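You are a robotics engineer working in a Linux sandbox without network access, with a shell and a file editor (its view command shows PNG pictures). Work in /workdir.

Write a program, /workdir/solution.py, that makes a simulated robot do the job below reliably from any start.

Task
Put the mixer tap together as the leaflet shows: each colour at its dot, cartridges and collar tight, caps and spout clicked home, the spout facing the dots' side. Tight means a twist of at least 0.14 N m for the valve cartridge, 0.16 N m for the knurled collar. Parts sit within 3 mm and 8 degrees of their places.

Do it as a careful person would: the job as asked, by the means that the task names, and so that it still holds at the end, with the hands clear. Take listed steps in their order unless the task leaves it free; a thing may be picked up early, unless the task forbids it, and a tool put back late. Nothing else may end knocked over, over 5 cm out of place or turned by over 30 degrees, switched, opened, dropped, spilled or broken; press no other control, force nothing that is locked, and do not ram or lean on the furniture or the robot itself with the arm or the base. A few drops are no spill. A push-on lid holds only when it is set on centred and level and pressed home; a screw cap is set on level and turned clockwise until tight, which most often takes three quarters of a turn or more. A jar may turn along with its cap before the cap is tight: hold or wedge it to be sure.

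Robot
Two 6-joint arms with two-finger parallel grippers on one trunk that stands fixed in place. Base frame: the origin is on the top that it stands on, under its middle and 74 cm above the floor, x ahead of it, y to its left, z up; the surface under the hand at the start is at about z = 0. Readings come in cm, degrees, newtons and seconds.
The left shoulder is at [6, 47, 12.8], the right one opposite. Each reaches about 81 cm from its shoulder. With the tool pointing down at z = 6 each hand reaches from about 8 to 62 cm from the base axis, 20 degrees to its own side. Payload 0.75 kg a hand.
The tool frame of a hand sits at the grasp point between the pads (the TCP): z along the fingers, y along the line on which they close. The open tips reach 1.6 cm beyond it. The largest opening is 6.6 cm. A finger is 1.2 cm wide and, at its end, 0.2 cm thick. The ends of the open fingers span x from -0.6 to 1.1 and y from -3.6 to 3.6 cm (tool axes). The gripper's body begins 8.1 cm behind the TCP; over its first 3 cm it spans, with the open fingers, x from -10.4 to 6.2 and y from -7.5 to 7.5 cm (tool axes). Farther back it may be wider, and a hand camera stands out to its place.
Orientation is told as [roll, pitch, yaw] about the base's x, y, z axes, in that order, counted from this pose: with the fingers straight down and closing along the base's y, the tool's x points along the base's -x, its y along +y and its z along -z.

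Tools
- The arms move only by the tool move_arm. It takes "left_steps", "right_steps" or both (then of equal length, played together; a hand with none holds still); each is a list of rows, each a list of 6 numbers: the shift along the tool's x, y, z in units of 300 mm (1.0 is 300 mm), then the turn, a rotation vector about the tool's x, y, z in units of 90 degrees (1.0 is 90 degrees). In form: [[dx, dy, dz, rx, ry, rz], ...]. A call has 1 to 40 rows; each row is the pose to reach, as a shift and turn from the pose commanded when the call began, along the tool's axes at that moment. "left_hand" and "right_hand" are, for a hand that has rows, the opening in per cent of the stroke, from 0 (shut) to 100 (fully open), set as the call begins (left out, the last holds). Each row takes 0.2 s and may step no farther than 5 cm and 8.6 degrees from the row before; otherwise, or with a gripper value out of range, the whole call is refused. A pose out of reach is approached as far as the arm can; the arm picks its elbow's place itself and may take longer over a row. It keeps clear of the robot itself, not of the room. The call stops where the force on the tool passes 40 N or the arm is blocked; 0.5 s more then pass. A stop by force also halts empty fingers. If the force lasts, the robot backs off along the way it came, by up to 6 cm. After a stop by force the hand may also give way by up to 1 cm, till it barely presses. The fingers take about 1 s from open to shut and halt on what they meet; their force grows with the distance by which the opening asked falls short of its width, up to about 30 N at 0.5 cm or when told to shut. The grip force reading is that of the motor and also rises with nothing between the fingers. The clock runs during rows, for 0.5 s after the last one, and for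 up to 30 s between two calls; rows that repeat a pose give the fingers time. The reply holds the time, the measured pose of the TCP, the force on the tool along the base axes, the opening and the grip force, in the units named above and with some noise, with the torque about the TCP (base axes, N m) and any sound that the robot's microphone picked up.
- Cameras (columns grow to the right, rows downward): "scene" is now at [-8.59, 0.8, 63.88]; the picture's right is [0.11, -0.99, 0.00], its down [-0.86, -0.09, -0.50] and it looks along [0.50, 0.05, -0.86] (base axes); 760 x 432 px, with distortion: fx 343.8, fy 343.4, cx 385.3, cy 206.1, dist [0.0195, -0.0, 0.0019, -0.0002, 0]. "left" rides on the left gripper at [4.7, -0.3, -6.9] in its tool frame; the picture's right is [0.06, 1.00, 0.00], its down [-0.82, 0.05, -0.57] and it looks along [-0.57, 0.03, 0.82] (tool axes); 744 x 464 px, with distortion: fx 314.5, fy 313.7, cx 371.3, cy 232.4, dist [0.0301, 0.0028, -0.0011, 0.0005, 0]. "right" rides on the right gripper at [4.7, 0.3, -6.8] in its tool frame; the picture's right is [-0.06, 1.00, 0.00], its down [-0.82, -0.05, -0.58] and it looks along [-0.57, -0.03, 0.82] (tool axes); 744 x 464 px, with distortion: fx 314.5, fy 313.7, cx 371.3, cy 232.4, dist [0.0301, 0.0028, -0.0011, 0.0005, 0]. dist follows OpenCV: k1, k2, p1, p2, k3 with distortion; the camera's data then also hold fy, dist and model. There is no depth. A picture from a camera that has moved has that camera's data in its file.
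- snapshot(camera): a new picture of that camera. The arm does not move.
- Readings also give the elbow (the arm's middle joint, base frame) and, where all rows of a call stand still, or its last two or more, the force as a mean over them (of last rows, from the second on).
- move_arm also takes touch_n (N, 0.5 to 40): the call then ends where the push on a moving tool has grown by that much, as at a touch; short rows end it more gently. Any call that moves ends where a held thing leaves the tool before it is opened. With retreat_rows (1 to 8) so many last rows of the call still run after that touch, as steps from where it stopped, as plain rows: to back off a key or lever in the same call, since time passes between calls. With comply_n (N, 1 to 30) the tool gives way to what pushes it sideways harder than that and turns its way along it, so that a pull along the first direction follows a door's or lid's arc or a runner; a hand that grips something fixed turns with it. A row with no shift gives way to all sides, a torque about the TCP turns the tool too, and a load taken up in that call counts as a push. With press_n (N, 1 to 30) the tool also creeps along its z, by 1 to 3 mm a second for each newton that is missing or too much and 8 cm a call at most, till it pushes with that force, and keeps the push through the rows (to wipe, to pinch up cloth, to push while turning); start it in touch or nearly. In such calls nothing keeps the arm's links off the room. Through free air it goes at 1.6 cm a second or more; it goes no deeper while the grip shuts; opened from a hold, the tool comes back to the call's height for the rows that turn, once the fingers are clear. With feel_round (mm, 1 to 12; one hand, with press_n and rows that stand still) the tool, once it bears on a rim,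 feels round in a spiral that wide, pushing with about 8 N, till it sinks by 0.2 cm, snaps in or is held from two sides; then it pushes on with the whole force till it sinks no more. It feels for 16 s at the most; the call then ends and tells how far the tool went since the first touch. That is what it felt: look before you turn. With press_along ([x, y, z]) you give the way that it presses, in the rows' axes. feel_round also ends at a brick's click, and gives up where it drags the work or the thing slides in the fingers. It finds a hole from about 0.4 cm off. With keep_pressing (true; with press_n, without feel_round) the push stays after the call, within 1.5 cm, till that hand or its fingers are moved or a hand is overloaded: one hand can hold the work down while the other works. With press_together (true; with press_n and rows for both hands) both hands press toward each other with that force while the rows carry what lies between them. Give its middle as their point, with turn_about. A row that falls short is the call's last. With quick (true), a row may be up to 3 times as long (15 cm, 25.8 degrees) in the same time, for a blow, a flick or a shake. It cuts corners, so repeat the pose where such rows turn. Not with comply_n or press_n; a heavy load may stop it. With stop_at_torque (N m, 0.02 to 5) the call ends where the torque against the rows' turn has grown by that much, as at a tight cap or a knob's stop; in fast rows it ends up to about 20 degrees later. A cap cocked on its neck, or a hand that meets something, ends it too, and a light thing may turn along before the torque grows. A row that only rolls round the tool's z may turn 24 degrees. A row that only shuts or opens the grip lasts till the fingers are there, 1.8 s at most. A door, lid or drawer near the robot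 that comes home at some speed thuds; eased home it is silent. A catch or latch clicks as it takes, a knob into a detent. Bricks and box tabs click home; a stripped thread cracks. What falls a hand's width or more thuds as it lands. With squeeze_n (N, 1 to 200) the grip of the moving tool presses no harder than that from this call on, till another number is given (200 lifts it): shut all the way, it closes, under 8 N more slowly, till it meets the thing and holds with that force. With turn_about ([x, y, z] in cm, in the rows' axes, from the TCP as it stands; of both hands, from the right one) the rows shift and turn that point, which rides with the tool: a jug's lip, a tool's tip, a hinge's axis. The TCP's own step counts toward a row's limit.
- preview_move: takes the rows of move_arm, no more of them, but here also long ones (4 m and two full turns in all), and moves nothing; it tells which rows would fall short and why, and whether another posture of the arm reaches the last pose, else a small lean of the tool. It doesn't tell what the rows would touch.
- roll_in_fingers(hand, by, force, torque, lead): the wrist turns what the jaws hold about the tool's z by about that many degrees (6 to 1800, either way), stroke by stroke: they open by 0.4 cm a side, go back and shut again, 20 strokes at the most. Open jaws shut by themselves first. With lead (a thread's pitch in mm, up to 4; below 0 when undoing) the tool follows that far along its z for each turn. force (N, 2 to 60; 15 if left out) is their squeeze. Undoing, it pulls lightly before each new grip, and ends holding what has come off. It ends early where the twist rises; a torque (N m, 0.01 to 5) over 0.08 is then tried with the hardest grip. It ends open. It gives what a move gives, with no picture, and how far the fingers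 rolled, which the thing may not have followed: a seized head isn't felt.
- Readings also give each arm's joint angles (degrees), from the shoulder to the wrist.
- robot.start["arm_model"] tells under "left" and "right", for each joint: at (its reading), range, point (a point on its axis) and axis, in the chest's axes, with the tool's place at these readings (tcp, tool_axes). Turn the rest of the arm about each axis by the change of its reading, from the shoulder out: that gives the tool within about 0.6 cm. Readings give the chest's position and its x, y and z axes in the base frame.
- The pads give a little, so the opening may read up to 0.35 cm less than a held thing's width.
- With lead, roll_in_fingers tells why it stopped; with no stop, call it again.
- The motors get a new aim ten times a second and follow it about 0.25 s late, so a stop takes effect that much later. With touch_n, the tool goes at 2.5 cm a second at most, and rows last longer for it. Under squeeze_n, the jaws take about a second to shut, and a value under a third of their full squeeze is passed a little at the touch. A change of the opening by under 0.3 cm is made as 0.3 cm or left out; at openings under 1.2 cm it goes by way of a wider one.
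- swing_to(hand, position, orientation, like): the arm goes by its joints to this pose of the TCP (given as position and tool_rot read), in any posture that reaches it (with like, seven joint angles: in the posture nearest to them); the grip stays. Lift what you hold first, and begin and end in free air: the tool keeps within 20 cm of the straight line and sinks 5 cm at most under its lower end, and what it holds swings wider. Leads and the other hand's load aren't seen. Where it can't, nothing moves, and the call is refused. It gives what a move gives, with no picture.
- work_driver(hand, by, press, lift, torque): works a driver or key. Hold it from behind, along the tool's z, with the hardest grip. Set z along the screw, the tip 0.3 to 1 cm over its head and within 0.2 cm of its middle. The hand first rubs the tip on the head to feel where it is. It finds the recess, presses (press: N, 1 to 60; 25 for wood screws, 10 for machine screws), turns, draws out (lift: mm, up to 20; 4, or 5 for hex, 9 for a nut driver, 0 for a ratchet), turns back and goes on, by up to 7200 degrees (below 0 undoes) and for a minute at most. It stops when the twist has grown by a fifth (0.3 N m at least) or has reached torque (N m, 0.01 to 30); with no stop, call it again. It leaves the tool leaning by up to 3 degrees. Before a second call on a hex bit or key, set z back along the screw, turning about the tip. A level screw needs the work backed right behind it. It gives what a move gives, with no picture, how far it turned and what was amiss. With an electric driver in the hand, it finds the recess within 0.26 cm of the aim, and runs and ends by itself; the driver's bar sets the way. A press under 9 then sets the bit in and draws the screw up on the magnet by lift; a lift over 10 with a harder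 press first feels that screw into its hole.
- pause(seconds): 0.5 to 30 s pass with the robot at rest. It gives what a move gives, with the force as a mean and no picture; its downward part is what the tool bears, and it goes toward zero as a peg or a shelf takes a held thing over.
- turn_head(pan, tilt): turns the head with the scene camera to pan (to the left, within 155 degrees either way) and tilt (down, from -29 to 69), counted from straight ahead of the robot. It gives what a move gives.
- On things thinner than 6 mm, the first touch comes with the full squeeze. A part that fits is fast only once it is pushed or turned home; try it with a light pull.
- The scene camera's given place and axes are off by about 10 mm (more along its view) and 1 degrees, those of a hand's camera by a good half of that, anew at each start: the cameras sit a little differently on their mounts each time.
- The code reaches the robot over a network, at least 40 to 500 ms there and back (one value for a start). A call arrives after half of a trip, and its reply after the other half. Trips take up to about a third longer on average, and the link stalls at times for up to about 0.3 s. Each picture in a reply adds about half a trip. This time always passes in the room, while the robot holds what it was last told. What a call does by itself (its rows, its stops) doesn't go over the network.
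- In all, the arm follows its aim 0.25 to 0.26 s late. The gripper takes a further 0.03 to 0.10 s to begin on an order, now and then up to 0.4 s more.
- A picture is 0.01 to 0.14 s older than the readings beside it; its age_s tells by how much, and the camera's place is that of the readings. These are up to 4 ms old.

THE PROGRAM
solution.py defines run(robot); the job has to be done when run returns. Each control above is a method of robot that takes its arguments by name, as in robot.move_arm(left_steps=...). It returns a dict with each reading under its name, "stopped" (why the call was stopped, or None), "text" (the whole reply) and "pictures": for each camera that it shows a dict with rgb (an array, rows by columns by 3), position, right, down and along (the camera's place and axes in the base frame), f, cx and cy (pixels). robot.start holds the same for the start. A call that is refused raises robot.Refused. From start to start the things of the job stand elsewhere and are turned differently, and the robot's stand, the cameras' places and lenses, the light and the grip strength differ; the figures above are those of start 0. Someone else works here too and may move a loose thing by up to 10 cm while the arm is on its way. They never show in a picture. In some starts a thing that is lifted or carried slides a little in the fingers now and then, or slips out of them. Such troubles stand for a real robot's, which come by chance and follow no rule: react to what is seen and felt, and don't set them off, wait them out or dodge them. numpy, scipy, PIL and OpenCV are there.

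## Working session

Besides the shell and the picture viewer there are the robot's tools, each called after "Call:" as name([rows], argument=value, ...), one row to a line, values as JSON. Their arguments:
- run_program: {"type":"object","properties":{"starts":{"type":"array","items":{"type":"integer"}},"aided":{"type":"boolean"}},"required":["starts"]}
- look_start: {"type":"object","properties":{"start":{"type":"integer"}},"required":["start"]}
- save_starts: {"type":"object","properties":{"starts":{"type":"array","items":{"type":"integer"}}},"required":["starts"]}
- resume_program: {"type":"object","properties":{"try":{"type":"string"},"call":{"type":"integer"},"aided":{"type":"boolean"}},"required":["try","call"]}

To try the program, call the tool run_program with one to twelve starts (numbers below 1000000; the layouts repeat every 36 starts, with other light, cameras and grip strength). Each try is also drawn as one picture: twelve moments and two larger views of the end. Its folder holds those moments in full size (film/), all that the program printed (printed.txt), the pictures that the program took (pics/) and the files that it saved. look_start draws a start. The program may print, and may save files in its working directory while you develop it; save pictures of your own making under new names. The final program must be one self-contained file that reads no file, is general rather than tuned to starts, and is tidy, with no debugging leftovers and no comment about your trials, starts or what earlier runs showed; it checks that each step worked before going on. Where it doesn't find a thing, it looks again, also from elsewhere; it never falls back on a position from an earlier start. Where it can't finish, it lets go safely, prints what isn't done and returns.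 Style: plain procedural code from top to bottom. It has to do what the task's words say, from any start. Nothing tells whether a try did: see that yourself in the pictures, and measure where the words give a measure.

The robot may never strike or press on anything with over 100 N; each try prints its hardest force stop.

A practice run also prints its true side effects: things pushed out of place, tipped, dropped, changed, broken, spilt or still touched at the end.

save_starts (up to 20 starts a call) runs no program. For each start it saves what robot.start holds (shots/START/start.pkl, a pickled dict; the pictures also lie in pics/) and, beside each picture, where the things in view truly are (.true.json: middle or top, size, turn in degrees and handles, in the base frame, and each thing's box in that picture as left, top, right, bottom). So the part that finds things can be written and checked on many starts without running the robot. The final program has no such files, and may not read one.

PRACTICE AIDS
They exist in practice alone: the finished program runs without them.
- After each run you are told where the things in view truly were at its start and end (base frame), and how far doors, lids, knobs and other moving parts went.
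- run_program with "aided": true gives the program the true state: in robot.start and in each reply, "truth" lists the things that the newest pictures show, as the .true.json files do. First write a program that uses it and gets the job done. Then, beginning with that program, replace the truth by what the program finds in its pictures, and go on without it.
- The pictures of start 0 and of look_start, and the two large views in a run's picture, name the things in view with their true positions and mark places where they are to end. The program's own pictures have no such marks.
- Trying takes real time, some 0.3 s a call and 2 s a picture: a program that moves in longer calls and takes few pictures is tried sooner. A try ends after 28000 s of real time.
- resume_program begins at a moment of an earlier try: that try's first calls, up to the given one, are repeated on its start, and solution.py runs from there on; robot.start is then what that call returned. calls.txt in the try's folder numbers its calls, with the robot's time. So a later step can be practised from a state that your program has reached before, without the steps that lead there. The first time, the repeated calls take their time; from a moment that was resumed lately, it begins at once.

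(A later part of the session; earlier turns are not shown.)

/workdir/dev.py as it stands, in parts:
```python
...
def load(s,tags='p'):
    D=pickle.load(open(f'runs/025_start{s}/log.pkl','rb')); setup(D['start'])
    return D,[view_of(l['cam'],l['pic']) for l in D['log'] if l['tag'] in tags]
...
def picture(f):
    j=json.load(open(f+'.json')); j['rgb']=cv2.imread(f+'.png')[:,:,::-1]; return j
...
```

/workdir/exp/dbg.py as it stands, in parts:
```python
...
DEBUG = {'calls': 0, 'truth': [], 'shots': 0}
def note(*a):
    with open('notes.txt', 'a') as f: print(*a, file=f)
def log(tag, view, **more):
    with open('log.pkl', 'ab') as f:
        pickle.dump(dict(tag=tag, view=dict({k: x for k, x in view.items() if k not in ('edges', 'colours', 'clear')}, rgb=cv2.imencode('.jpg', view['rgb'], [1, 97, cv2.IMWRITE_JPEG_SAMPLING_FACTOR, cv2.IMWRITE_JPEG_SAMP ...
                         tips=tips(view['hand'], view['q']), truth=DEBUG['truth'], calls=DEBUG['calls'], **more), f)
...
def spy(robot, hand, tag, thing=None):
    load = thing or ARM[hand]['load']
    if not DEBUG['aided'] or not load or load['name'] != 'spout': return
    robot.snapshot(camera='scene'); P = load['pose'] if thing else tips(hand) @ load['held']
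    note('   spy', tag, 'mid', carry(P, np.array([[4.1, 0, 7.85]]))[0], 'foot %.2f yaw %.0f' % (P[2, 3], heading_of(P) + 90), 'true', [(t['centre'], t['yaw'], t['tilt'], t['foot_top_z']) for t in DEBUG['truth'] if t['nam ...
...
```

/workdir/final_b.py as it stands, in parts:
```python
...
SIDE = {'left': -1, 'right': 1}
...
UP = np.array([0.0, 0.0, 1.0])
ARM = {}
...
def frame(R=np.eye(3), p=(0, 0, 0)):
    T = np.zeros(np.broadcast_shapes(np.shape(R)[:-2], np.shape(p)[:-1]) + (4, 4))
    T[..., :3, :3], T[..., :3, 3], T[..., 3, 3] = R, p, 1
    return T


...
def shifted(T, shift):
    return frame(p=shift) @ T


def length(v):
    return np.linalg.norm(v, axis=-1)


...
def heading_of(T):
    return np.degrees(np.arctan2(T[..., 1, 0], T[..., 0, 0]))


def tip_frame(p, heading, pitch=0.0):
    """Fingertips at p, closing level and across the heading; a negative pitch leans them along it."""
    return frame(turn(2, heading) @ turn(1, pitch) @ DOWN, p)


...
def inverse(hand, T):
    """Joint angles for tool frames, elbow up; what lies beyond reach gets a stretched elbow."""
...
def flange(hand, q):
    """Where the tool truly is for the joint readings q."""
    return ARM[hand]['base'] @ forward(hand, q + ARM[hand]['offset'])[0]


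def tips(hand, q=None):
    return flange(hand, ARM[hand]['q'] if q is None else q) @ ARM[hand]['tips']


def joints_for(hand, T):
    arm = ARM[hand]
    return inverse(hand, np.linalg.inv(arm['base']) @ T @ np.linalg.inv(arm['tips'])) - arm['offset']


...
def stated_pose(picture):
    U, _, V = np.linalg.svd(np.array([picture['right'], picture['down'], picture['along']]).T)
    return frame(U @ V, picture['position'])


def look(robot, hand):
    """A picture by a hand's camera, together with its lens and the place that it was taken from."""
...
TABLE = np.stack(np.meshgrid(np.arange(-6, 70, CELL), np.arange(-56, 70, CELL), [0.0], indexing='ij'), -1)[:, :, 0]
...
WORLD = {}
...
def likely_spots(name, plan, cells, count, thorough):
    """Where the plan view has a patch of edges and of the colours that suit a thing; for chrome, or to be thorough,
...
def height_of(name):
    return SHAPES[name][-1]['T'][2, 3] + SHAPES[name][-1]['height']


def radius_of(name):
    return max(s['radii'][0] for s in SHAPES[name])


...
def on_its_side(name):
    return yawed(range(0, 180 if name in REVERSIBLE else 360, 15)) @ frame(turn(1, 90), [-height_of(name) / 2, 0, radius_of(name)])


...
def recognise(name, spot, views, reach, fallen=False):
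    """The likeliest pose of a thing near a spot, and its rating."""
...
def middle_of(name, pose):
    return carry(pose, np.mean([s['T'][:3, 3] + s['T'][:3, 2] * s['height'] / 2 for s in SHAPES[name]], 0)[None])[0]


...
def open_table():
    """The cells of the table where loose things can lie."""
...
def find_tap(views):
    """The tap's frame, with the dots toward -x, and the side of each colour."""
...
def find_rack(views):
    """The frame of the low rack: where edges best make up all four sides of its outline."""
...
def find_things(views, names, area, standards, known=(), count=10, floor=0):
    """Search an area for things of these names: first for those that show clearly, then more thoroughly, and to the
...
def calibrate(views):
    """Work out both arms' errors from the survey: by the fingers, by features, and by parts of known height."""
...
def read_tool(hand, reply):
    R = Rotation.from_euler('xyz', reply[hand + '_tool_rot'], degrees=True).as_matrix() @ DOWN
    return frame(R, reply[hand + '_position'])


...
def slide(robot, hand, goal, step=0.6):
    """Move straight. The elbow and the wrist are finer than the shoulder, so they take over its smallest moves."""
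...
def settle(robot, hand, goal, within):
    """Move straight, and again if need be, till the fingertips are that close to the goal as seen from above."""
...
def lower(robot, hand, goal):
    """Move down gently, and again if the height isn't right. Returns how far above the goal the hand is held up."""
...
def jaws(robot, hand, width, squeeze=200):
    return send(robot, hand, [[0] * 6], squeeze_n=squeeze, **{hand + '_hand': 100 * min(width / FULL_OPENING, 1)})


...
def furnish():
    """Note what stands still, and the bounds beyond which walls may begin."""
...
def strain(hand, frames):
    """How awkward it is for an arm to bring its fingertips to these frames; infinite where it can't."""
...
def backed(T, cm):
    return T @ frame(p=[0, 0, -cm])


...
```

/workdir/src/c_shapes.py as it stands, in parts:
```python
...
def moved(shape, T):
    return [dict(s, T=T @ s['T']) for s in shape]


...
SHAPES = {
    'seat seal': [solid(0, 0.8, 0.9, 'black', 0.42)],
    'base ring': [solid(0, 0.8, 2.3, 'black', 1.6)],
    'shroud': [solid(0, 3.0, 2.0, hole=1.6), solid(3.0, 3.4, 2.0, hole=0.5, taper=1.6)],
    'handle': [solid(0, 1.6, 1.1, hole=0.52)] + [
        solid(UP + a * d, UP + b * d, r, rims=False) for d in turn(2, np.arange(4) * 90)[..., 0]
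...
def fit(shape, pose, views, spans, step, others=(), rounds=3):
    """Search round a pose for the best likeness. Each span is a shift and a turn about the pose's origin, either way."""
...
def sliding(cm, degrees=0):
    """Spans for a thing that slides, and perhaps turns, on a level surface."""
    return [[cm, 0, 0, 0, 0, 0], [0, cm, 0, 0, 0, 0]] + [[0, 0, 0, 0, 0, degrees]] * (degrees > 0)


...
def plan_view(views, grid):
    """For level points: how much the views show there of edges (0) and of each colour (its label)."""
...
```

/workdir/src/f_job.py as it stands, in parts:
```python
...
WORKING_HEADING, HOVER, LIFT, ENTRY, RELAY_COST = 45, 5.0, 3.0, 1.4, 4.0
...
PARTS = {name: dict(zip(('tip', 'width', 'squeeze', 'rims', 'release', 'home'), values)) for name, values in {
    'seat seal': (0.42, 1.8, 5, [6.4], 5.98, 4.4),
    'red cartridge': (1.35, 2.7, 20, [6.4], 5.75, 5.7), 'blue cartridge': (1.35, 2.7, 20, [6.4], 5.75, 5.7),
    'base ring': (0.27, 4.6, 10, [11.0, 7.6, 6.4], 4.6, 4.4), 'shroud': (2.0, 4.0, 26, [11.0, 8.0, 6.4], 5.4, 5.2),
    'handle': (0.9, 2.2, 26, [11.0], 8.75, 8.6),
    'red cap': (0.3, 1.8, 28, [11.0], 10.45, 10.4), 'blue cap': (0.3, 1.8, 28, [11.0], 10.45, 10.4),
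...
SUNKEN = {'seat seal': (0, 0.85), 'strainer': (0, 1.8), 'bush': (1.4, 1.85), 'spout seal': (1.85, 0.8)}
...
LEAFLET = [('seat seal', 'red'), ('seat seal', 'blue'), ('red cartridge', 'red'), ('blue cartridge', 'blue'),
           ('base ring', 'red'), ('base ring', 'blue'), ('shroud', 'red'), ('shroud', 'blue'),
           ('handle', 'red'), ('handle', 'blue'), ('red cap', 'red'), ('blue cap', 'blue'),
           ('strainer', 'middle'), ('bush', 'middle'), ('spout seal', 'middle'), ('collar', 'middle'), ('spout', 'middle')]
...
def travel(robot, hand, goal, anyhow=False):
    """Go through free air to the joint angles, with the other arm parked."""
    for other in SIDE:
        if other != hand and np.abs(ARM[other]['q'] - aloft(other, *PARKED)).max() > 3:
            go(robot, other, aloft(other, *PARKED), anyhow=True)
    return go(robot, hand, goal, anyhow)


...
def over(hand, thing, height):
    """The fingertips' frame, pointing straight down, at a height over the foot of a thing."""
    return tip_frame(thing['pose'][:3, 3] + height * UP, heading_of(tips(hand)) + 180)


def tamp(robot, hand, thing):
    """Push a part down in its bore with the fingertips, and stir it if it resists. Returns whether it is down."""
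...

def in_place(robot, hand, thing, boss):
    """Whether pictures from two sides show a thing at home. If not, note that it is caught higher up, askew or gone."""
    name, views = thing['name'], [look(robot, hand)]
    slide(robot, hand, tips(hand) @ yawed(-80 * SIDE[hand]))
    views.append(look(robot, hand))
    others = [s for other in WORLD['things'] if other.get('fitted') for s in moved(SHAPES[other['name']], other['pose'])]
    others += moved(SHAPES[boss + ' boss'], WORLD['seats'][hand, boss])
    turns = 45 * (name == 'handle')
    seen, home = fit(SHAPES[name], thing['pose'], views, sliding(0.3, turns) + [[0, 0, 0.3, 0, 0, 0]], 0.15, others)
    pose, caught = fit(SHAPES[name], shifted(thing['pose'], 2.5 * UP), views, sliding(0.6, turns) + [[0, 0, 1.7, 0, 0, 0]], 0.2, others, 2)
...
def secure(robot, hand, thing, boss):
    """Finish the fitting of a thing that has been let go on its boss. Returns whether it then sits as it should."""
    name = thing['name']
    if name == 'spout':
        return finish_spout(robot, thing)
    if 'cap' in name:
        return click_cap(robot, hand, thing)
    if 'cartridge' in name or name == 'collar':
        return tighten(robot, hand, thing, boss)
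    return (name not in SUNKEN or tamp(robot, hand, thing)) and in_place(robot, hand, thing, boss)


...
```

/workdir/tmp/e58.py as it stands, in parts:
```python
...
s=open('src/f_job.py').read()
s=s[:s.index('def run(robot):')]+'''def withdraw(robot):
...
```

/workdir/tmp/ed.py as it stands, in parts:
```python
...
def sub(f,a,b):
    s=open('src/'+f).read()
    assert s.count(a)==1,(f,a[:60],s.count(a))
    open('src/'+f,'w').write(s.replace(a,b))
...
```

```bash
cd /workdir && ls runs/*/survey.pkl | wc -l; ls runs/*/survey.pkl | sed 's/_start.*//' | uniq -c; tail -12 dev.py; grep -ln "likely_spots" t*.py; cat > t86.py <<'EOF'
from lg import *
import json
src_new=open('src/c_shapes.py').read(); 
def prep_of(s): 
    g=dict(globals()); exec('def prepare'+s.split('def prepare')[1].split('def without')[0],g); return g['prepare']
P={'old':prep_of(open('src_e73/c_shapes.py').read()),'new':prep_of(src_new)}
D=sorted(glob.glob('runs/066_*')+glob.glob('runs/057_*')+glob.glob('runs/056_*'))
for d in D[int(sys.argv[1])::2]:
    if not os.path.exists(d+'/state0.pkl'): continue
    S=pickle.load(open(d+'/state0.pkl','rb')); ARM.clear(); ARM.update(S['arm']); WORLD.clear(); WORLD.update(S['world'])
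    seal=[t for t in WORLD['things'] if t['name']=='spout seal'][0]
    fs=sorted(glob.glob(d+'/pics/*.png'),key=lambda f:int(f.split('/')[-1].split('_')[0]))
    fs=[f for f in fs if not f.split('/')[-1].startswith('000')][:26]
    out=[]
    for k in P:
        views=[]
        for f in fs:
            j=json.load(open(f[:-4]+'.json')); hand=f.split('_')[-1][:-4]
            T=frame(np.c_[j['right'], j['down'], j['along']], j['position']); q=inverse(hand,T@np.linalg.inv(ARM[hand]['stated mount']))
            v={'hand':hand,'q':q,'width':6.6,'T':flange(hand,q)@ARM[hand]['mount'],'rgb':cv2.imread(f)[...,::-1].copy(),'focal':np.array([j['f'],j['fy']]),'centre':np.array([j['cx'],j['cy']]),'dist':np.array(j['dist'],float)}
            views.append(P[k](v))
        pl=plan_view(views,TABLE+1.1*UP); tap,rack=WORLD.pop('tap'),WORLD.pop('rack')
        sp=likely_spots('spout seal',pl,open_table(),10,False); WORLD.update(tap=tap,rack=rack)
        rank=[i for i,s in enumerate(sp) if length((s-seal['pose'][:3,3])[:2])<1.8]
        rs=[recognise('spout seal',s,views,1.8)[1] for s in sp[:5]]
        out.append((k,rank[:1],'%.2f'%(rs[rank[0]] if rank and rank[0]<5 else -1),'%.2f'%max([r for i,r in enumerate(rs) if i not in rank]+[0])))
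    print(d[5:],out,flush=True)
EOF
(timeout 75 python3 t86.py 1 > tmp/o86 2>&1 &) ; timeout 75 python3 t86.py 0; cat tmp/o86
```

```text
10
     10 runs/031
def picture(f):
    j=json.load(open(f+'.json')); j['rgb']=cv2.imread(f+'.png')[:,:,::-1]; return j
def load_survey(run):
    d=sorted(glob.glob(f'runs/{run}*'))[0]; S=pickle.load(open(d+'/state0.pkl','rb')); ARM.clear(); WORLD.clear()
    for h in SIDE:
        M=S['arm'][h]['stated mount']; ARM[h]={'base':np.eye(4),'offset':np.zeros(6),'tips':frame(p=[.38,0,1.6]),'stated mount':M,'mount':M,'width':6.6,'load':None}
    fs=sorted((f[:-4] for f in os.listdir(d+'/pics') if f.endswith('png') and not f.startswith('000')),key=lambda f:int(f.split('_')[0]))[:26]
    class R:
        def snapshot(s,camera): return {'pictures':{camera:picture(d+'/pics/'+s.f)}}
    r=R(); V=[]
    for f in fs: r.f=f; V.append(look(r,f.split('_')[1]))
    return V
t60.py
056_start113 [('old', [0], '0.95', '0.13'), ('new', [0], '0.97', '0.12')]
056_start115 [('old', [0], '0.89', '1.05'), ('new', [0], '1.04', '0.22')]
056_start117 [('old', [0], '1.05', '0.28'), ('new', [0], '1.09', '0.31')]
056_start119 [('old', [0], '1.11', '1.11'), ('new', [0], '1.16', '1.16')]
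056_start121 [('old', [0], '0.79', '0.87'), ('new', [0], '0.95', '0.33')]
056_start123 [('old', [0], '1.21', '0.18'), ('new', [0], '1.21', '0.29')]
056_start114 [('old', [2], '0.52', '0.20'), ('new', [0], '0.58', '0.21')]
056_start116 [('old', [0], '1.05', '0.25'), ('new', [0], '1.14', '0.42')]
056_start118 [('old', [0], '1.19', '1.19'), ('new', [0], '1.19', '0.26')]
056_start120 [('old', [0], '1.14', '1.14'), ('new', [0], '1.16', '1.16')]
056_start122 [('old', [0], '1.13', '1.13'), ('new', [0], '1.13', '0.28')]
056_start124 [('old', [0], '1.17', '1.17'), ('new', [0], '1.17', '1.17')]
```

Call:
run_program(starts=[193,194,195,196,197,198,199,200,201,202])

```text
start 193: the program ran to its end; ended at 2315 s after 1268 calls; force stops 0; side effects: none; picture: runs/073_start193/film.png
truly, at the start (base frame, cm): seat seal middle [25.9, 16.7, 0.4], turned 111.0 degrees; base ring middle [29.4, 40.7, 0.4], turned -95.0 degrees; valve shroud middle [37.6, 45.6, 1.7], turned -164.0 degrees; cross handle middle [33.2, 15.8, 0.8], turned -90.0 degrees; seat seal middle [14.0, -18.9, 0.4], turned 41.0 degrees; base ring middle [24.0, -13.5, 0.4], turned 64.0 degrees; valve shroud middle [45.6, -39.7, 1.7], turned -127.0 degrees; cross handle middle [21.5, -29.8, 0.8], turned -15.0 degrees; flow strainer middle [45.6, -0.1, 0.4], turned -88.0 degrees; spout bush middle [22.0, -20.1, 0.7], turned 53.0 degrees; spout seal middle [8.9, 1.4, 0.4], turned 139.0 degrees; valve cartridge middle [43.2, 11.9, 1.4], turned 44.0 degrees; index cap middle [39.7, -34.3, 0.6], turned 50.0 degrees; valve cartridge middle [49.0, 29.7, 1.4], turned -113.0 degrees; index cap middle [14.8, 4.4, 0.6], turned 178.0 degrees; knurled collar middle [37.7, 26.3, 0.9], turned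 31.0 degrees
truly, at the end (base frame, cm): base ring middle [34.5, 5.5, 4.8], turned -91.0 degrees; valve shroud middle [34.5, 5.4, 6.9], turned 150.0 degrees; cross handle middle [34.5, 5.4, 9.4], turned -90.0 degrees; base ring middle [34.5, -9.5, 4.8], turned -29.0 degrees; valve shroud middle [34.5, -9.4, 6.9], turned -53.0 degrees; cross handle middle [34.5, -9.5, 9.4], turned 0.0 degrees; spout seal middle [34.5, -2.0, 7.0], turned 126.0 degrees; index cap middle [34.5, 5.5, 10.9], turned 167.0 degrees; index cap middle [34.5, -9.5, 10.9], turned -120.0 degrees; knurled collar middle [34.5, -2.0, 7.1], turned -118.0 degrees; tap spout middle [30.4, -2.0, 13.2], turned -89.0 degrees

start 194: the program ran to its end; ended at 2452 s after 1242 calls; force stops 0; side effects: none; picture: runs/073_start194/film.png
truly, at the start (base frame, cm): seat seal middle [18.7, 19.5, 0.4], turned 24.0 degrees; base ring middle [-1.1, 22.7, 0.4], turned 176.0 degrees; valve shroud middle [33.8, -6.6, 1.7], turned 60.0 degrees; cross handle middle [11.8, 10.0, 0.8], turned -68.0 degrees; seat seal middle [36.0, -0.2, 0.4], turned -54.0 degrees; base ring middle [21.4, -29.9, 0.4], turned 150.0 degrees; valve shroud middle [13.0, -28.8, 1.7], turned 35.0 degrees; cross handle middle [21.8, -19.2, 0.8], turned -173.0 degrees; flow strainer middle [17.4, 42.3, 0.4], turned 79.0 degrees; spout bush middle [6.7, -4.7, 0.7], turned -101.0 degrees; spout seal middle [28.6, 20.8, 0.4], turned 166.0 degrees; valve cartridge middle [39.3, 15.7, 1.4], turned -20.0 degrees; index cap middle [14.6, -35.3, 0.6], turned 59.0 degrees; valve cartridge middle [24.1, 26.6, 1.4], turned 12.0 degrees; index cap middle [4.3, 12.0, 0.6], turned -78.0 degrees; knurled collar middle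 [43.8, 28.2, 0.9], turned 69.0 degrees
truly, at the end (base frame, cm): base ring middle [24.6, 5.5, 4.8], turned 88.0 degrees; valve shroud middle [24.4, 5.5, 6.9], turned 45.0 degrees; cross handle middle [24.5, 5.5, 9.4], turned 90.0 degrees; base ring middle [24.5, -9.5, 4.8], turned 150.0 degrees; valve shroud middle [24.5, -9.6, 6.9], turned 20.0 degrees; cross handle middle [24.5, -9.5, 9.4], turned -179.0 degrees; spout seal middle [24.5, -2.0, 7.0], turned 168.0 degrees; index cap middle [24.5, 5.5, 10.9], turned -46.0 degrees; index cap middle [24.5, -9.5, 10.9], turned -31.0 degrees; knurled collar middle [24.5, -2.0, 7.1], turned -21.0 degrees; tap spout middle [20.4, -1.9, 13.2], turned -91.0 degrees

start 195: the program ran to its end; ended at 2192 s after 1229 calls; force stops 0; side effects: none; picture: runs/073_start195/film.png
truly, at the start (base frame, cm): seat seal middle [31.4, 32.5, 0.4], turned -173.0 degrees; base ring middle [45.2, 4.9, 0.4], turned -2.0 degrees; valve shroud middle [22.5, 47.7, 1.7], turned -82.0 degrees; cross handle middle [52.9, 42.8, 0.8], turned -1.0 degrees; seat seal middle [26.9, -13.6, 0.4], turned 121.0 degrees; base ring middle [23.9, 1.8, 0.4], turned 42.0 degrees; valve shroud middle [14.1, 2.3, 1.7], turned -150.0 degrees; cross handle middle [16.4, -34.5, 0.8], turned 34.0 degrees; flow strainer middle [21.5, 32.0, 0.4], turned -24.0 degrees; spout bush middle [50.0, -28.5, 0.7], turned -136.0 degrees; spout seal middle [25.8, 26.3, 0.4], turned -73.0 degrees; valve cartridge middle [39.5, 23.6, 2.9], turned -92.0 degrees; index cap middle [33.3, -19.7, 0.6], turned -4.0 degrees; valve cartridge middle [49.8, 24.8, 1.4], turned 107.0 degrees; index cap middle [7.8, 9.8, 0.6], turned 135.0 degrees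; knurled collar middle [40.4, 31.3, 0.9], turned -73.0 degrees
truly, at the end (base frame, cm): base ring middle [34.6, 10.5, 4.8], turned -18.0 degrees; valve shroud middle [34.5, 10.6, 6.9], turned -126.0 degrees; cross handle middle [34.5, 10.5, 9.4], turned 0.0 degrees; base ring middle [34.5, -4.5, 4.8], turned 72.0 degrees; valve shroud middle [34.5, -4.5, 6.9], turned -90.0 degrees; cross handle middle [34.5, -4.5, 9.4], turned 0.0 degrees; index cap middle [34.5, 10.5, 10.9], turned 70.0 degrees; index cap middle [34.5, -4.5, 10.9], turned 180.0 degrees; knurled collar middle [34.5, 3.0, 7.1], turned -157.0 degrees; tap spout middle [30.4, 3.0, 13.2], turned -90.0 degrees

start 196: the program ran to its end; ended at 2680 s after 1250 calls; force stops 0; side effects: none; picture: runs/073_start196/film.png
truly, at the start (base frame, cm): seat seal middle [12.8, 5.8, 0.4], turned 114.0 degrees; base ring middle [41.2, 16.6, 0.4], turned -171.0 degrees; valve shroud middle [19.6, 11.9, 1.7], turned 63.0 degrees; cross handle middle [23.2, 31.9, 0.8], turned -169.0 degrees; seat seal middle [18.7, -4.6, 0.4], turned -80.0 degrees; base ring middle [15.5, -12.0, 0.4], turned 62.0 degrees; valve shroud middle [20.6, 2.1, 1.7], turned 124.0 degrees; cross handle middle [26.1, -10.1, 0.8], turned -91.0 degrees; flow strainer middle [49.2, 1.3, 0.4], turned 135.0 degrees; spout bush middle [43.6, -35.8, 0.7], turned -42.0 degrees; spout seal middle [47.2, 40.9, 0.4], turned 127.0 degrees; valve cartridge middle [49.2, 17.3, 1.4], turned 133.0 degrees; index cap middle [25.5, -19.5, 0.6], turned 112.0 degrees; valve cartridge middle [48.8, 33.1, 1.4], turned 0.0 degrees; index cap middle [10.8, 17.7, 0.6], turned -98.0 degrees; knurled collar middle [31.4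, 23.1, 0.9], turned -50.0 degrees
truly, at the end (base frame, cm): base ring middle [34.6, 10.5, 4.8], turned 147.0 degrees; valve shroud middle [34.5, 10.6, 6.9], turned 78.0 degrees; cross handle middle [34.5, 10.5, 9.4], turned 180.0 degrees; base ring middle [34.5, -4.5, 4.8], turned -7.0 degrees; valve shroud middle [34.5, -4.5, 6.9], turned 48.0 degrees; cross handle middle [34.5, -4.5, 9.4], turned -90.0 degrees; index cap middle [34.5, 10.5, 10.9], turned 149.0 degrees; index cap middle [34.5, -4.5, 10.9], turned -84.0 degrees; knurled collar middle [34.5, 3.0, 7.1], turned -148.0 degrees; tap spout middle [30.4, 2.9, 13.2], turned -89.0 degrees

start 197: the program ran to its end; ended at 2461 s after 1231 calls; force stops 0; side effects: none; picture: runs/073_start197/film.png
truly, at the start (base frame, cm): seat seal middle [24.2, 26.1, 0.4], turned 156.0 degrees; base ring middle [12.5, 23.3, 0.4], turned 36.0 degrees; valve shroud middle [20.5, 4.5, 1.7], turned 89.0 degrees; cross handle middle [4.8, 9.8, 0.8], turned -99.0 degrees; seat seal middle [31.9, -26.2, 0.4], turned 125.0 degrees; base ring middle [13.5, 12.9, 0.4], turned 53.0 degrees; valve shroud middle [11.4, -19.1, 1.7], turned -166.0 degrees; cross handle middle [8.7, -10.5, 0.8], turned 175.0 degrees; flow strainer middle [40.5, 15.1, 0.4], turned 167.0 degrees; spout bush middle [13.7, -2.6, 0.7], turned -133.0 degrees; spout seal middle [56.5, 28.7, 0.4], turned 179.0 degrees; valve cartridge middle [37.7, 23.3, 1.4], turned -99.0 degrees; index cap middle [23.1, -9.4, 0.6], turned 64.0 degrees; valve cartridge middle [28.8, 50.4, 1.4], turned -157.0 degrees; index cap middle [18.9, 19.4, 0.6], turned 40.0 degrees; knurled collar middle [32.7, 41.5, 0.9], turned -24.0 degrees
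truly, at the end (base frame, cm): base ring middle [29.4, 15.4, 4.8], turned 19.0 degrees; valve shroud middle [29.5, 15.4, 6.9], turned 74.0 degrees; cross handle middle [29.5, 15.5, 9.4], turned -90.0 degrees; base ring middle [29.5, 0.4, 4.8], turned 157.0 degrees; valve shroud middle [29.6, 0.6, 6.9], turned 90.0 degrees; cross handle middle [29.5, 0.5, 9.4], turned -90.0 degrees; index cap middle [29.5, 15.5, 10.9], turned 112.0 degrees; index cap middle [29.5, 0.5, 10.9], turned 57.0 degrees; knurled collar middle [29.5, 8.0, 7.1], turned -105.0 degrees; tap spout middle [25.4, 8.1, 13.2], turned -92.0 degrees

start 198: the program ran to its end; ended at 2377 s after 1317 calls; force stops 0; side effects: none; picture: runs/073_start198/film.png
truly, at the start (base frame, cm): seat seal middle [27.4, 35.4, 0.4], turned -16.0 degrees; base ring middle [25.1, 23.7, 0.4], turned -28.0 degrees; valve shroud middle [45.2, 13.9, 1.7], turned 92.0 degrees; cross handle middle [37.4, 48.1, 0.8], turned -23.0 degrees; seat seal middle [25.6, -33.1, 0.4], turned 128.0 degrees; base ring middle [8.8, -21.3, 0.4], turned -121.0 degrees; valve shroud middle [23.1, -22.7, 1.7], turned 21.0 degrees; cross handle middle [20.9, -40.7, 0.8], turned 111.0 degrees; flow strainer middle [7.8, 17.2, 0.4], turned 142.0 degrees; spout bush middle [39.5, -30.6, 0.7], turned 2.0 degrees; spout seal middle [39.4, 26.4, 0.4], turned 113.0 degrees; valve cartridge middle [59.9, 25.5, 1.4], turned -43.0 degrees; index cap middle [29.4, -13.7, 0.6], turned 128.0 degrees; valve cartridge middle [50.4, 38.4, 1.4], turned -69.0 degrees; index cap middle [24.7, 5.2, 0.6], turned -118.0 degrees; knurled collar middle [20.7, 33.2, 0.9], turned -177.0 degrees
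truly, at the end (base frame, cm): base ring middle [34.5, 10.5, 4.8], turned -30.0 degrees; valve shroud middle [34.5, 10.5, 6.9], turned 91.0 degrees; cross handle middle [34.5, 10.5, 9.4], turned -89.0 degrees; base ring middle [34.6, -4.4, 4.8], turned -91.0 degrees; valve shroud middle [34.6, -4.5, 6.9], turned 1.0 degrees; cross handle middle [34.5, -4.5, 9.4], turned 90.0 degrees; index cap middle [34.5, 10.5, 10.9], turned -173.0 degrees; index cap middle [34.5, -4.5, 10.9], turned -155.0 degrees; knurled collar middle [34.5, 3.0, 7.1], turned 132.0 degrees; tap spout middle [30.4, 3.2, 13.2], turned -93.0 degrees

start 199: the program ran to its end; ended at 2414 s after 1335 calls; force stops 0; side effects: none; picture: runs/073_start199/film.png
truly, at the start (base frame, cm): seat seal middle [47.3, 14.5, 0.4], turned 126.0 degrees; base ring middle [11.7, 11.5, 0.4], turned -43.0 degrees; valve shroud middle [19.5, 10.6, 1.7], turned 170.0 degrees; cross handle middle [13.2, 0.1, 0.8], turned -138.0 degrees; seat seal middle [48.1, 1.5, 0.4], turned 31.0 degrees; base ring middle [22.0, -1.1, 0.4], turned 124.0 degrees; valve shroud middle [44.5, -8.7, 1.7], turned 139.0 degrees; cross handle middle [28.3, -38.3, 0.8], turned -159.0 degrees; flow strainer middle [63.6, 28.4, 0.4], turned -91.0 degrees; spout bush middle [28.7, -24.0, 0.7], turned 90.0 degrees; spout seal middle [46.7, -2.7, 0.4], turned -175.0 degrees; valve cartridge middle [39.7, 23.0, 1.4], turned 55.0 degrees; index cap middle [31.1, -14.1, 0.6], turned 72.0 degrees; valve cartridge middle [40.8, 32.4, 1.4], turned 63.0 degrees; index cap middle [22.5, 19.2, 0.6], turned 39.0 degrees; knurled collar middle [30.2, 40.8, 0.9], turned 55.0 degrees
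truly, at the end (base frame, cm): base ring middle [34.6, 10.5, 4.8], turned -90.0 degrees; valve shroud middle [34.5, 10.5, 6.9], turned -178.0 degrees; cross handle middle [34.5, 10.5, 9.4], turned -91.0 degrees; base ring middle [34.5, -4.5, 4.8], turned 121.0 degrees; valve shroud middle [34.5, -4.5, 6.9], turned 148.0 degrees; cross handle middle [34.5, -4.6, 9.4], turned -90.0 degrees; index cap middle [34.5, 10.5, 10.9], turned 108.0 degrees; index cap middle [34.5, -4.5, 11.0], turned 38.0 degrees; knurled collar middle [34.5, 3.0, 7.1], turned 29.0 degrees; tap spout middle [30.4, 3.1, 13.2], turned -91.0 degrees

start 200: the program ran to its end; ended at 2291 s after 1207 calls; force stops 0; side effects: none; picture: runs/073_start200/film.png
truly, at the start (base frame, cm): seat seal middle [23.0, 10.0, 0.4], turned -101.0 degrees; base ring middle [33.4, 47.7, 0.4], turned -11.0 degrees; valve shroud middle [47.0, 15.2, 1.7], turned -31.0 degrees; cross handle middle [37.5, 27.4, 0.8], turned 87.0 degrees; seat seal middle [49.3, -8.9, 0.4], turned 172.0 degrees; base ring middle [23.7, -12.6, 0.4], turned -56.0 degrees; valve shroud middle [37.2, -23.8, 1.7], turned 151.0 degrees; cross handle middle [17.8, -4.0, 0.8], turned -162.0 degrees; flow strainer middle [13.3, 22.7, 0.4], turned 85.0 degrees; spout bush middle [49.6, -16.0, 0.7], turned -153.0 degrees; spout seal middle [47.6, 8.6, 0.4], turned 28.0 degrees; valve cartridge middle [48.8, 33.4, 1.4], turned -115.0 degrees; index cap middle [9.2, -18.9, 0.6], turned 125.0 degrees; valve cartridge middle [54.4, 40.3, 1.4], turned 146.0 degrees; index cap middle [21.2, 21.2, 0.6], turned 7.0 degrees; knurled collar middle [33.2, 35.7, 0.9], turned -110.0 degrees
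truly, at the end (base frame, cm): base ring middle [34.6, 15.5, 4.8], turned -59.0 degrees; valve shroud middle [34.5, 15.6, 6.9], turned -46.0 degrees; cross handle middle [34.5, 15.5, 9.4], turned 89.0 degrees; base ring middle [34.4, 0.5, 4.8], turned -69.0 degrees; valve shroud middle [34.5, 0.5, 6.9], turned -132.0 degrees; cross handle middle [34.5, 0.5, 9.4], turned 91.0 degrees; index cap middle [34.5, 15.5, 11.0], turned 82.0 degrees; index cap middle [34.5, 0.5, 10.9], turned 23.0 degrees; knurled collar middle [34.5, 8.0, 7.1], turned -135.0 degrees; tap spout middle [30.4, 8.0, 13.2], turned -90.0 degrees

start 201: the program ran to its end; ended at 2317 s after 1191 calls; force stops 0; side effects: none; picture: runs/073_start201/film.png
truly, at the start (base frame, cm): seat seal middle [9.4, 18.4, 0.4], turned -100.0 degrees; base ring middle [25.1, 35.7, 0.4], turned 78.0 degrees; valve shroud middle [17.6, 65.7, 1.7], turned -79.0 degrees; cross handle middle [15.5, 26.5, 0.8], turned 149.0 degrees; seat seal middle [19.4, -0.4, 0.4], turned 14.0 degrees; base ring middle [14.4, 11.2, 0.4], turned 29.0 degrees; valve shroud middle [10.5, -3.6, 1.7], turned 92.0 degrees; cross handle middle [43.4, 11.3, 0.8], turned -112.0 degrees; flow strainer middle [24.3, 22.6, 0.4], turned -102.0 degrees; spout bush middle [22.8, -13.5, 0.7], turned -95.0 degrees; spout seal middle [49.2, 34.4, 0.4], turned -154.0 degrees; valve cartridge middle [40.0, 35.1, 1.4], turned -95.0 degrees; index cap middle [28.8, -3.0, 0.6], turned -54.0 degrees; valve cartridge middle [36.1, 43.1, 2.9], turned -70.0 degrees; index cap middle [21.1, 50.6, 0.6], turned 116.0 degrees; knurled collar middle [28.4, 45.4, 0.9], turned 149.0 degrees
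truly, at the end (base frame, cm): base ring middle [34.4, 30.5, 4.8], turned 31.0 degrees; valve shroud middle [34.6, 30.5, 6.9], turned -122.0 degrees; cross handle middle [34.6, 30.5, 9.4], turned 179.0 degrees; base ring middle [34.5, 15.5, 4.8], turned -30.0 degrees; valve shroud middle [34.5, 15.6, 6.9], turned 61.0 degrees; cross handle middle [34.5, 15.5, 9.4], turned -179.0 degrees; index cap middle [34.5, 30.5, 10.9], turned -38.0 degrees; index cap middle [34.5, 15.5, 10.9], turned 57.0 degrees; knurled collar middle [34.5, 23.0, 7.1], turned 46.0 degrees; tap spout middle [30.4, 23.0, 13.2], turned -89.0 degrees; mixer tap leaflet middle [62.5, 26.6, 13.3], turned -90.0 degrees

start 202: the program ran to its end; ended at 2467 s after 1296 calls; force stops 0; side effects: none; picture: runs/073_start202/film.png
truly, at the start (base frame, cm): seat seal middle [20.4, -0.6, 0.4], turned 33.0 degrees; base ring middle [17.5, 30.5, 0.4], turned -70.0 degrees; valve shroud middle [16.8, 14.8, 1.7], turned 87.0 degrees; cross handle middle [7.1, 8.8, 0.8], turned -3.0 degrees; seat seal middle [37.2, 20.5, 0.4], turned -94.0 degrees; base ring middle [55.6, -9.7, 0.4], turned 113.0 degrees; valve shroud middle [16.1, -10.4, 1.7], turned -85.0 degrees; cross handle middle [15.4, -18.3, 0.8], turned -68.0 degrees; flow strainer middle [14.3, 1.9, 0.4], turned 21.0 degrees; spout bush middle [32.4, -24.3, 0.7], turned -116.0 degrees; spout seal middle [24.7, 53.1, 0.4], turned 98.0 degrees; valve cartridge middle [36.0, 29.4, 1.4], turned -145.0 degrees; index cap middle [26.6, -17.4, 0.6], turned -4.0 degrees; valve cartridge middle [35.7, 40.3, 1.4], turned 105.0 degrees; index cap middle [7.8, 31.3, 0.6], turned 33.0 degrees; knurled collar middle [25.3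, 25.6, 0.9], turned 69.0 degrees
truly, at the end (base frame, cm): base ring middle [29.6, 15.4, 4.8], turned -59.0 degrees; valve shroud middle [29.5, 15.5, 6.9], turned 87.0 degrees; cross handle middle [29.5, 15.6, 9.4], turned -1.0 degrees; base ring middle [29.5, 0.4, 4.8], turned -91.0 degrees; valve shroud middle [29.5, 0.4, 6.9], turned -177.0 degrees; cross handle middle [29.4, 0.5, 9.4], turned 177.0 degrees; index cap middle [29.5, 15.5, 10.9], turned -4.0 degrees; index cap middle [29.5, 0.5, 10.9], turned 32.0 degrees; knurled collar middle [29.5, 8.0, 7.1], turned 76.0 degrees; tap spout middle [25.4, 8.2, 13.2], turned -92.0 degrees; mixer tap leaflet middle [56.7, 17.3, 13.3], turned -91.0 degrees
```

```bash
cd /workdir && cat runs/073_start*/printed.txt | wc -c && ls runs/073_start199/film && python3 - <<'EOF'
import cv2,glob,numpy as np
ims=[]
for d in sorted(glob.glob('runs/073_start*')):
    im=cv2.imread(d+'/film.png'); h,w=im.shape[:2]
    ims.append((d,im))
print(h,w)
cv2.imwrite('tmp/m.png',ims[6][1])
EOF
```

```text
0
00_0s.png
01_59s.png
02_145s.png
03_234s.png
04_362s.png
05_559s.png
06_853s.png
07_1055s.png
08_1308s.png
09_1617s.png
10_1996s.png
11_2414s.png
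1000 1280
```

View /workdir/tmp/m.png

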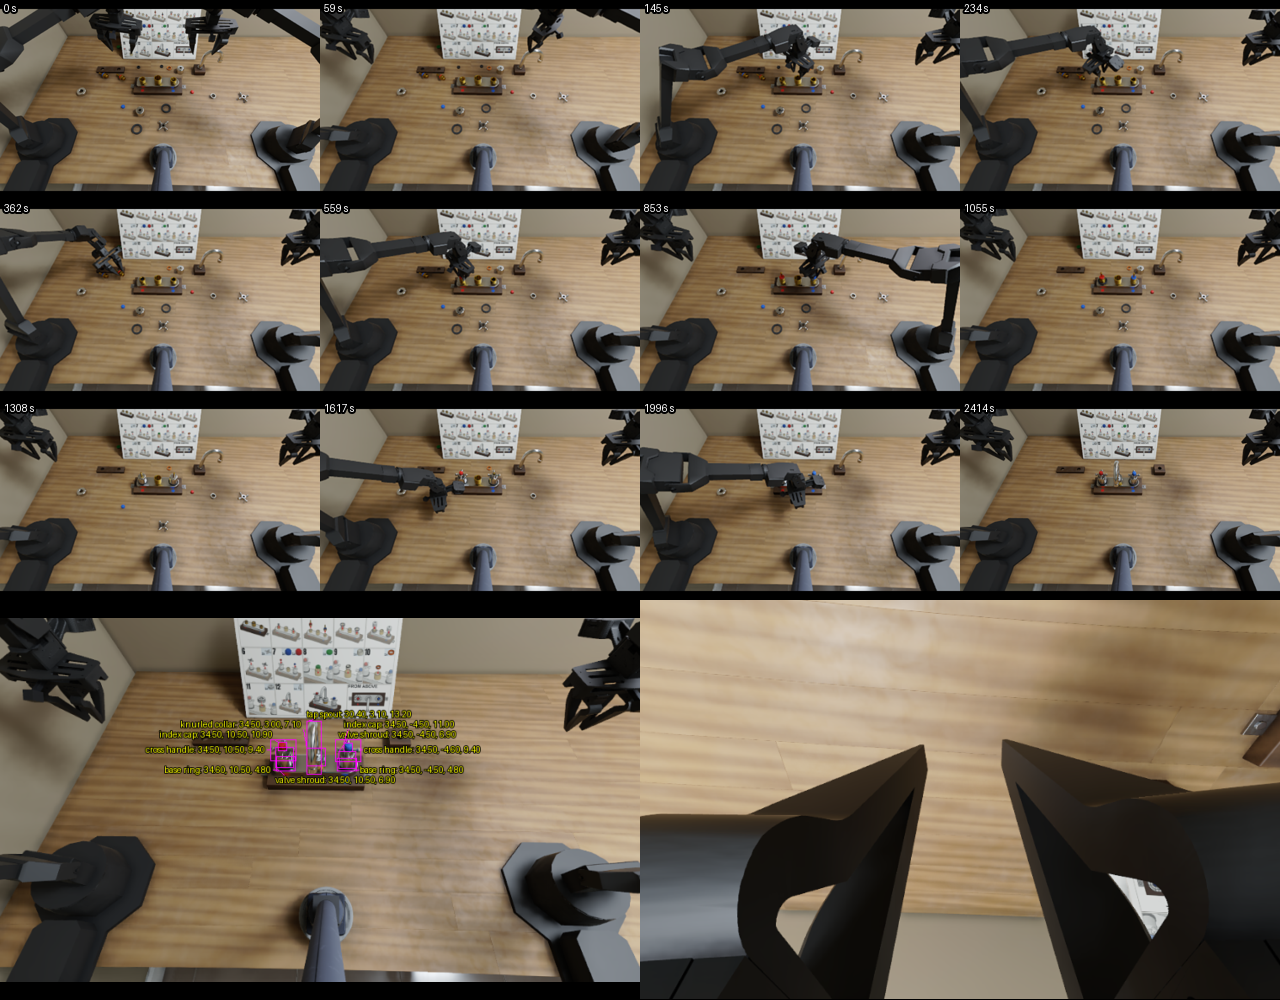

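Call:
save_starts(starts=[158])

```text
shots/158: start.pkl, pics/000_scene.true.json, pics/000_right.true.json, pics/000_left.true.json
```

```bash
cd /workdir && cp -r src src_e75 && cat build.sh final.sh; ls src; cat src/z*.py 2>/dev/null | head -90; cat exp/twist.py | head -12; grep -n "def tip_frame" -A4 src/a_base.py; grep -n "def heading_of" -A3 src/a_base.py
```

```text
cd /workdir; cat src/[a-y]_*.py exp/dbg.py $1 > solution.py; python3 -m py_compile solution.py
cd /workdir; cat src/[a-y]_*.py | grep -v "# DEBUG$" > solution.py; python3 -m py_compile solution.py; grep -n "DEBUG\|note(\|log(\|spy(\|inject" solution.py | grep -v "np.log"; wc solution.py
a_base.py
b_calib.py
c_shapes.py
d_find.py
e_move.py
e_plan.py
f_job.py
def run(robot):
    DEBUG['aided'] = 'truth' in robot.start
    now = robot.start['time_s']
    d, st, name, boss, hand = ('066_start171', 1, 'seat seal', 'blue', 'right') if now < 1000 else ('066_start173', 14, 'spout seal', 'middle', 'left')
    S = pickle.load(open('/workdir/runs/%s/state%d.pkl' % (d, st), 'rb')); ARM.update(S['arm']); WORLD.update(S['world']); DEBUG['calls'] = S['calls']
    robot = Spy(robot); note('resumed', d, now)
    for h in SIDE:
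        take_readings(h, robot.start); ARM[h]['command'] = ARM[h]['q']; anchor(robot, h)
    checkpoint(robot, 0)
    thing = [t for t in WORLD['things'] if t['name'] == name and not t.get('fitted')][0]
    thing['pose'] = shifted(WORLD['seats'][hand, boss], PARTS[name]['home'] * UP)
    top = over(hand, thing, 0.85)
71:def tip_frame(p, heading, pitch=0.0):
72-    """Fingertips at p, closing level and across the heading; a negative pitch leans them along it."""
73-    return frame(turn(2, heading) @ turn(1, pitch) @ DOWN, p)
74-
75-
67:def heading_of(T):
68-    return np.degrees(np.arctan2(T[..., 1, 0], T[..., 0, 0]))
69-
70-
```

```bash
cd /workdir && cat > tmp/e76.py <<'EOF'
from ed import *
sub('f_job.py', '''def in_place(robot, hand, thing, boss):
''', '''def push_over(robot, hand, thing, boss, side):
    """If a part stands on edge in its bore, put one finger in beside it, on the roomier side (1) or the other (-1),
    and push it over. Returns whether it stood so."""
    name, walls, seat = thing['name'], SHAPES[boss + ' boss'], WORLD['seats'][hand, boss]
    home, view, spans = shifted(seat, PARTS[name]['home'] * UP), look(robot, hand), sliding(0.2, 8) + [[0, 0, 0.3, 0, 0, 0]]
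    fits = [fit(SHAPES[name], home @ rest, [view], spans, 0.1, moved(walls, seat)) for rest in on_its_side(name)]
    pose, score = max(fits, key=lambda f: f[1])
    middle = middle_of(name, pose) - seat[:3, 3]
    note('  on edge %.2f' % score, middle, pose[:3, 2], np.array([f[1] for f in fits]))  # DEBUG
    log('edge', view, name=name, pose=pose)  # DEBUG
    if score < 0.2:
        return False
    way, height = side * np.sign(pose[:3, 2] @ middle) * pose[:3, 2], middle[2] + radius_of(name) - 0.45
    depth = max(height_of(boss + ' boss') - height, 0)
    room = np.sqrt(max(walls[0]['hole'] ** 2 - (0.6 + 0.28 * depth) ** 2, 0.3))  # for the tapered finger, either way
    frames = tip_frame(seat[:3, 3] + (height + depth + 2.2) * UP, np.degrees(np.arctan2(way[1], way[0])) + np.array([-90, 90]))
    hover = frames[strain(hand, frames).argmin()]
    jaws(robot, hand, 4.6)
    if not np.isfinite(strain(hand, hover)) or not travel(robot, hand, joints_for(hand, hover)):
        return False
    seen = fit(walls, seat, [look(robot, hand)], sliding(0.6), 0.12)[0]
    start = shifted(hover, (seen - seat)[:3, 3] - (room + 1.25) * way - (depth + 2.2) * UP)
    jaws(robot, hand, 2.4)
    settle(robot, hand, backed(start, max(depth, 0.45) + 0.3), 0.05)
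    spy(robot, hand, 'beside', thing)  # DEBUG
    if lower(robot, hand, start) < 0.3:
        note('  beside', (tips(hand) - start)[:3, 3], way, ARM[hand]['force'])  # DEBUG
        spy(robot, hand, 'in', thing)  # DEBUG
        slide(robot, hand, shifted(start, (2 * room - 0.45 * depth) * way), 0.15)
    note('  pushed', (tips(hand) - start)[:3, 3], way, ARM[hand]['force'], (seen - seat)[:3, 3])  # DEBUG
    spy(robot, hand, 'pushed', thing)  # DEBUG
    slide(robot, hand, backed(tips(hand), depth + 2.2))
    thing['pose'] = home
    return travel(robot, hand, joints_for(hand, tip_frame(hover[:3, 3], heading_of(seat) + SIDE[hand] * WORKING_HEADING)))


def sink(robot, hand, thing, boss):
    """Get a part down flat in its bore. Returns whether it is."""
    for side in (1, -1, 1, 0):
        if tamp(robot, hand, thing):
            return True
        if not side or not push_over(robot, hand, thing, boss, side):
            return False


def in_place(robot, hand, thing, boss):
''')
sub('f_job.py', "(name not in SUNKEN or tamp(robot, hand, thing))", "(name not in SUNKEN or sink(robot, hand, thing, boss))")
EOF
PYTHONPATH=tmp python3 tmp/e76.py; cat exp/dbg.py | head -80; for d in runs/06[7-9]* runs/070*; do echo $d $(head -1 $d/calls.txt) $(head -1 $d/notes.txt 2>/dev/null | cut -c1-80); done
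cat > t87.py <<'EOF'
from lg import *
import json
start=pickle.load(open('shots/158/start.pkl','rb'))
for h in SIDE:
    M=np.linalg.inv(read_tool(h,start))@stated_pose(start['pictures'][h]); ARM[h]={'base':np.eye(4),'offset':np.zeros(6),'tips':frame(p=[.38,0,1.72]),'stated mount':M,'mount':M,'width':6.6,'load':None}
d='runs/072_start158'
fs=sorted((f[:-4] for f in os.listdir(d+'/pics') if f.endswith('png') and not f.startswith('000')),key=lambda f:int(f.split('_')[0]))[:26]
class R:
    def snapshot(s,camera): return {'pictures':{camera:picture(d+'/pics/'+s.f)}}
r=R(); views=[]
for f in fs: r.f=f; views.append(look(r,f.split('_')[1]))
calibrate(views); find_tap(views); find_rack(views)
WORLD['things']=find_things(views,[n for n,_ in LEAFLET],open_table(),[.75,.45]); furnish()
for n,b in LEAFLET[:13]:
    t=[t for t in WORLD['things'] if t['name']==n and not t.get('fitted')][0]
    t['pose']=WORLD['tap']@frame(p=[0,WORLD['bosses'][b],PARTS[n]['home']]); t['fitted']=n!='strainer'; t['fell']=False
print(WORLD['tap'],len(WORLD['things']))
pickle.dump({'arm':ARM,'world':WORLD},open('tmp/s158.pkl','wb'))
EOF
timeout 200 python3 t87.py
```

```text
import pickle, time, os  # DEBUG
np.set_printoptions(precision=2, suppress=True, linewidth=220)
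DEBUG = {'calls': 0, 'truth': [], 'shots': 0}
def note(*a):
    with open('notes.txt', 'a') as f: print(*a, file=f)
def log(tag, view, **more):
    with open('log.pkl', 'ab') as f:
        pickle.dump(dict(tag=tag, view=dict({k: x for k, x in view.items() if k not in ('edges', 'colours', 'clear')}, rgb=cv2.imencode('.jpg', view['rgb'], [1, 97, cv2.IMWRITE_JPEG_SAMPLING_FACTOR, cv2.IMWRITE_JPEG_SAMPLING_FACTOR_444])[1]),
                         tips=tips(view['hand'], view['q']), truth=DEBUG['truth'], calls=DEBUG['calls'], **more), f)
def describe(T):
    return 'head %.0f pitch %.0f' % (np.degrees(np.arctan2(-T[0, 1], T[1, 1])), np.degrees(np.arctan2(T[2, 0], -T[2, 2])))
def truth_of(robot, hand, thing, fresh=True):
    if not DEBUG['aided']: return ''
    if fresh and DEBUG.get('fresh'): look(robot, hand)
    elif fresh: return ''
    key = thing['name'].split()[-1]; c = tips(hand)[:2, 3]
    T = [t for t in DEBUG['truth'] if t['name'].split()[-1] == key and ('seat' in t['name']) == ('seat' in thing['name'])]
    if not T: return 'unseen'
    t = min(T, key=lambda t: length(np.array(t['centre'][:2]) - c))
    return '%s tilt %s yaw %s' % (t['centre'], t['tilt'], t['yaw'])
def spy(robot, hand, tag, thing=None):
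    load = thing or ARM[hand]['load']
    if not DEBUG['aided'] or not load or load['name'] != 'spout': return
    robot.snapshot(camera='scene'); P = load['pose'] if thing else tips(hand) @ load['held']
    note('   spy', tag, 'mid', carry(P, np.array([[4.1, 0, 7.85]]))[0], 'foot %.2f yaw %.0f' % (P[2, 3], heading_of(P) + 90), 'true', [(t['centre'], t['yaw'], t['tilt'], t['foot_top_z']) for t in DEBUG['truth'] if t['name'] == 'tap spout'][:1], ARM[hand]['force'], ARM[hand]['width'])
def checkpoint(robot, step):
    with open('state%d.pkl' % step, 'wb') as f:
        pickle.dump(dict(arm={h: {k: x for k, x in ARM[h].items() if k != 'finger misfit'} for h in ARM}, world=WORLD, calls=DEBUG['calls']), f)
    pickle.dump(DEBUG.get('moves'), open('moves.pkl', 'wb'))
    note('== step', step, 'calls', DEBUG['calls'], 'cpu %.0f' % time.process_time())
class Spy:
    def __init__(s, robot): s.r, s.start, s.Refused = robot, robot.start, robot.Refused
    def __getattr__(s, n):
        def call(**k):
            r = getattr(s.r, n)(**k); DEBUG['calls'] += 1
            if n == 'snapshot': DEBUG['truth'] = r.get('truth', [])
            h = [l for l in r['text'].splitlines() if l.startswith('heard')]
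            if h: note('  ', h, 'call', DEBUG['calls'])
            return r
        return call
plain_run = run
def run(robot):
    DEBUG['aided'] = 'truth' in robot.start
    plain_run(Spy(robot))
INJECT = 0
def inject(seat, load):
    rng = np.random.default_rng()
    if load['name'].split()[-1] in ('shroud', 'handle', 'cap') and rng.random() < INJECT:
        d = 0.25 * turn(2, rng.random() * 360)[:, 0]; note('  INJECT', d); return shifted(seat, d)
    return seat
runs/067_start171 1 0.8 s swing_to resumed 066_start171 475.8
runs/068_start171 1 0.8 s swing_to resumed 066_start171 475.8
runs/069_start173 1 0.9 s swing_to resumed 066_start173 2319.1
runs/070_start167 1 0.8 s swing_to survey 17 [('collar', '1.07'), ('blue cap', '1.05'), ('seat seal', '0.98'), ('bu
runs/070_start168 1 0.8 s swing_to survey 17 [('seat seal', '0.97'), ('base ring', '0.96'), ('seat seal', '0.92'),
[[ 1.   -0.    0.   24.98]
 [ 0.    1.    0.   -2.18]
 [ 0.    0.    1.    0.  ]
 [ 0.    0.    0.    1.  ]] 17
Traceback (most recent call last):
  File "/workdir/t87.py", line 18, in <module>
    pickle.dump({'arm':ARM,'world':WORLD},open('tmp/s158.pkl','wb'))
    ~~~~~~~~~~~^^^^^^^^^^^^^^^^^^^^^^^^^^^^^^^^^^^^^^^^^^^^^^^^^^^^^
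AttributeError: Can't get local object 'sight_fingers.<locals>.<lambda>'
```

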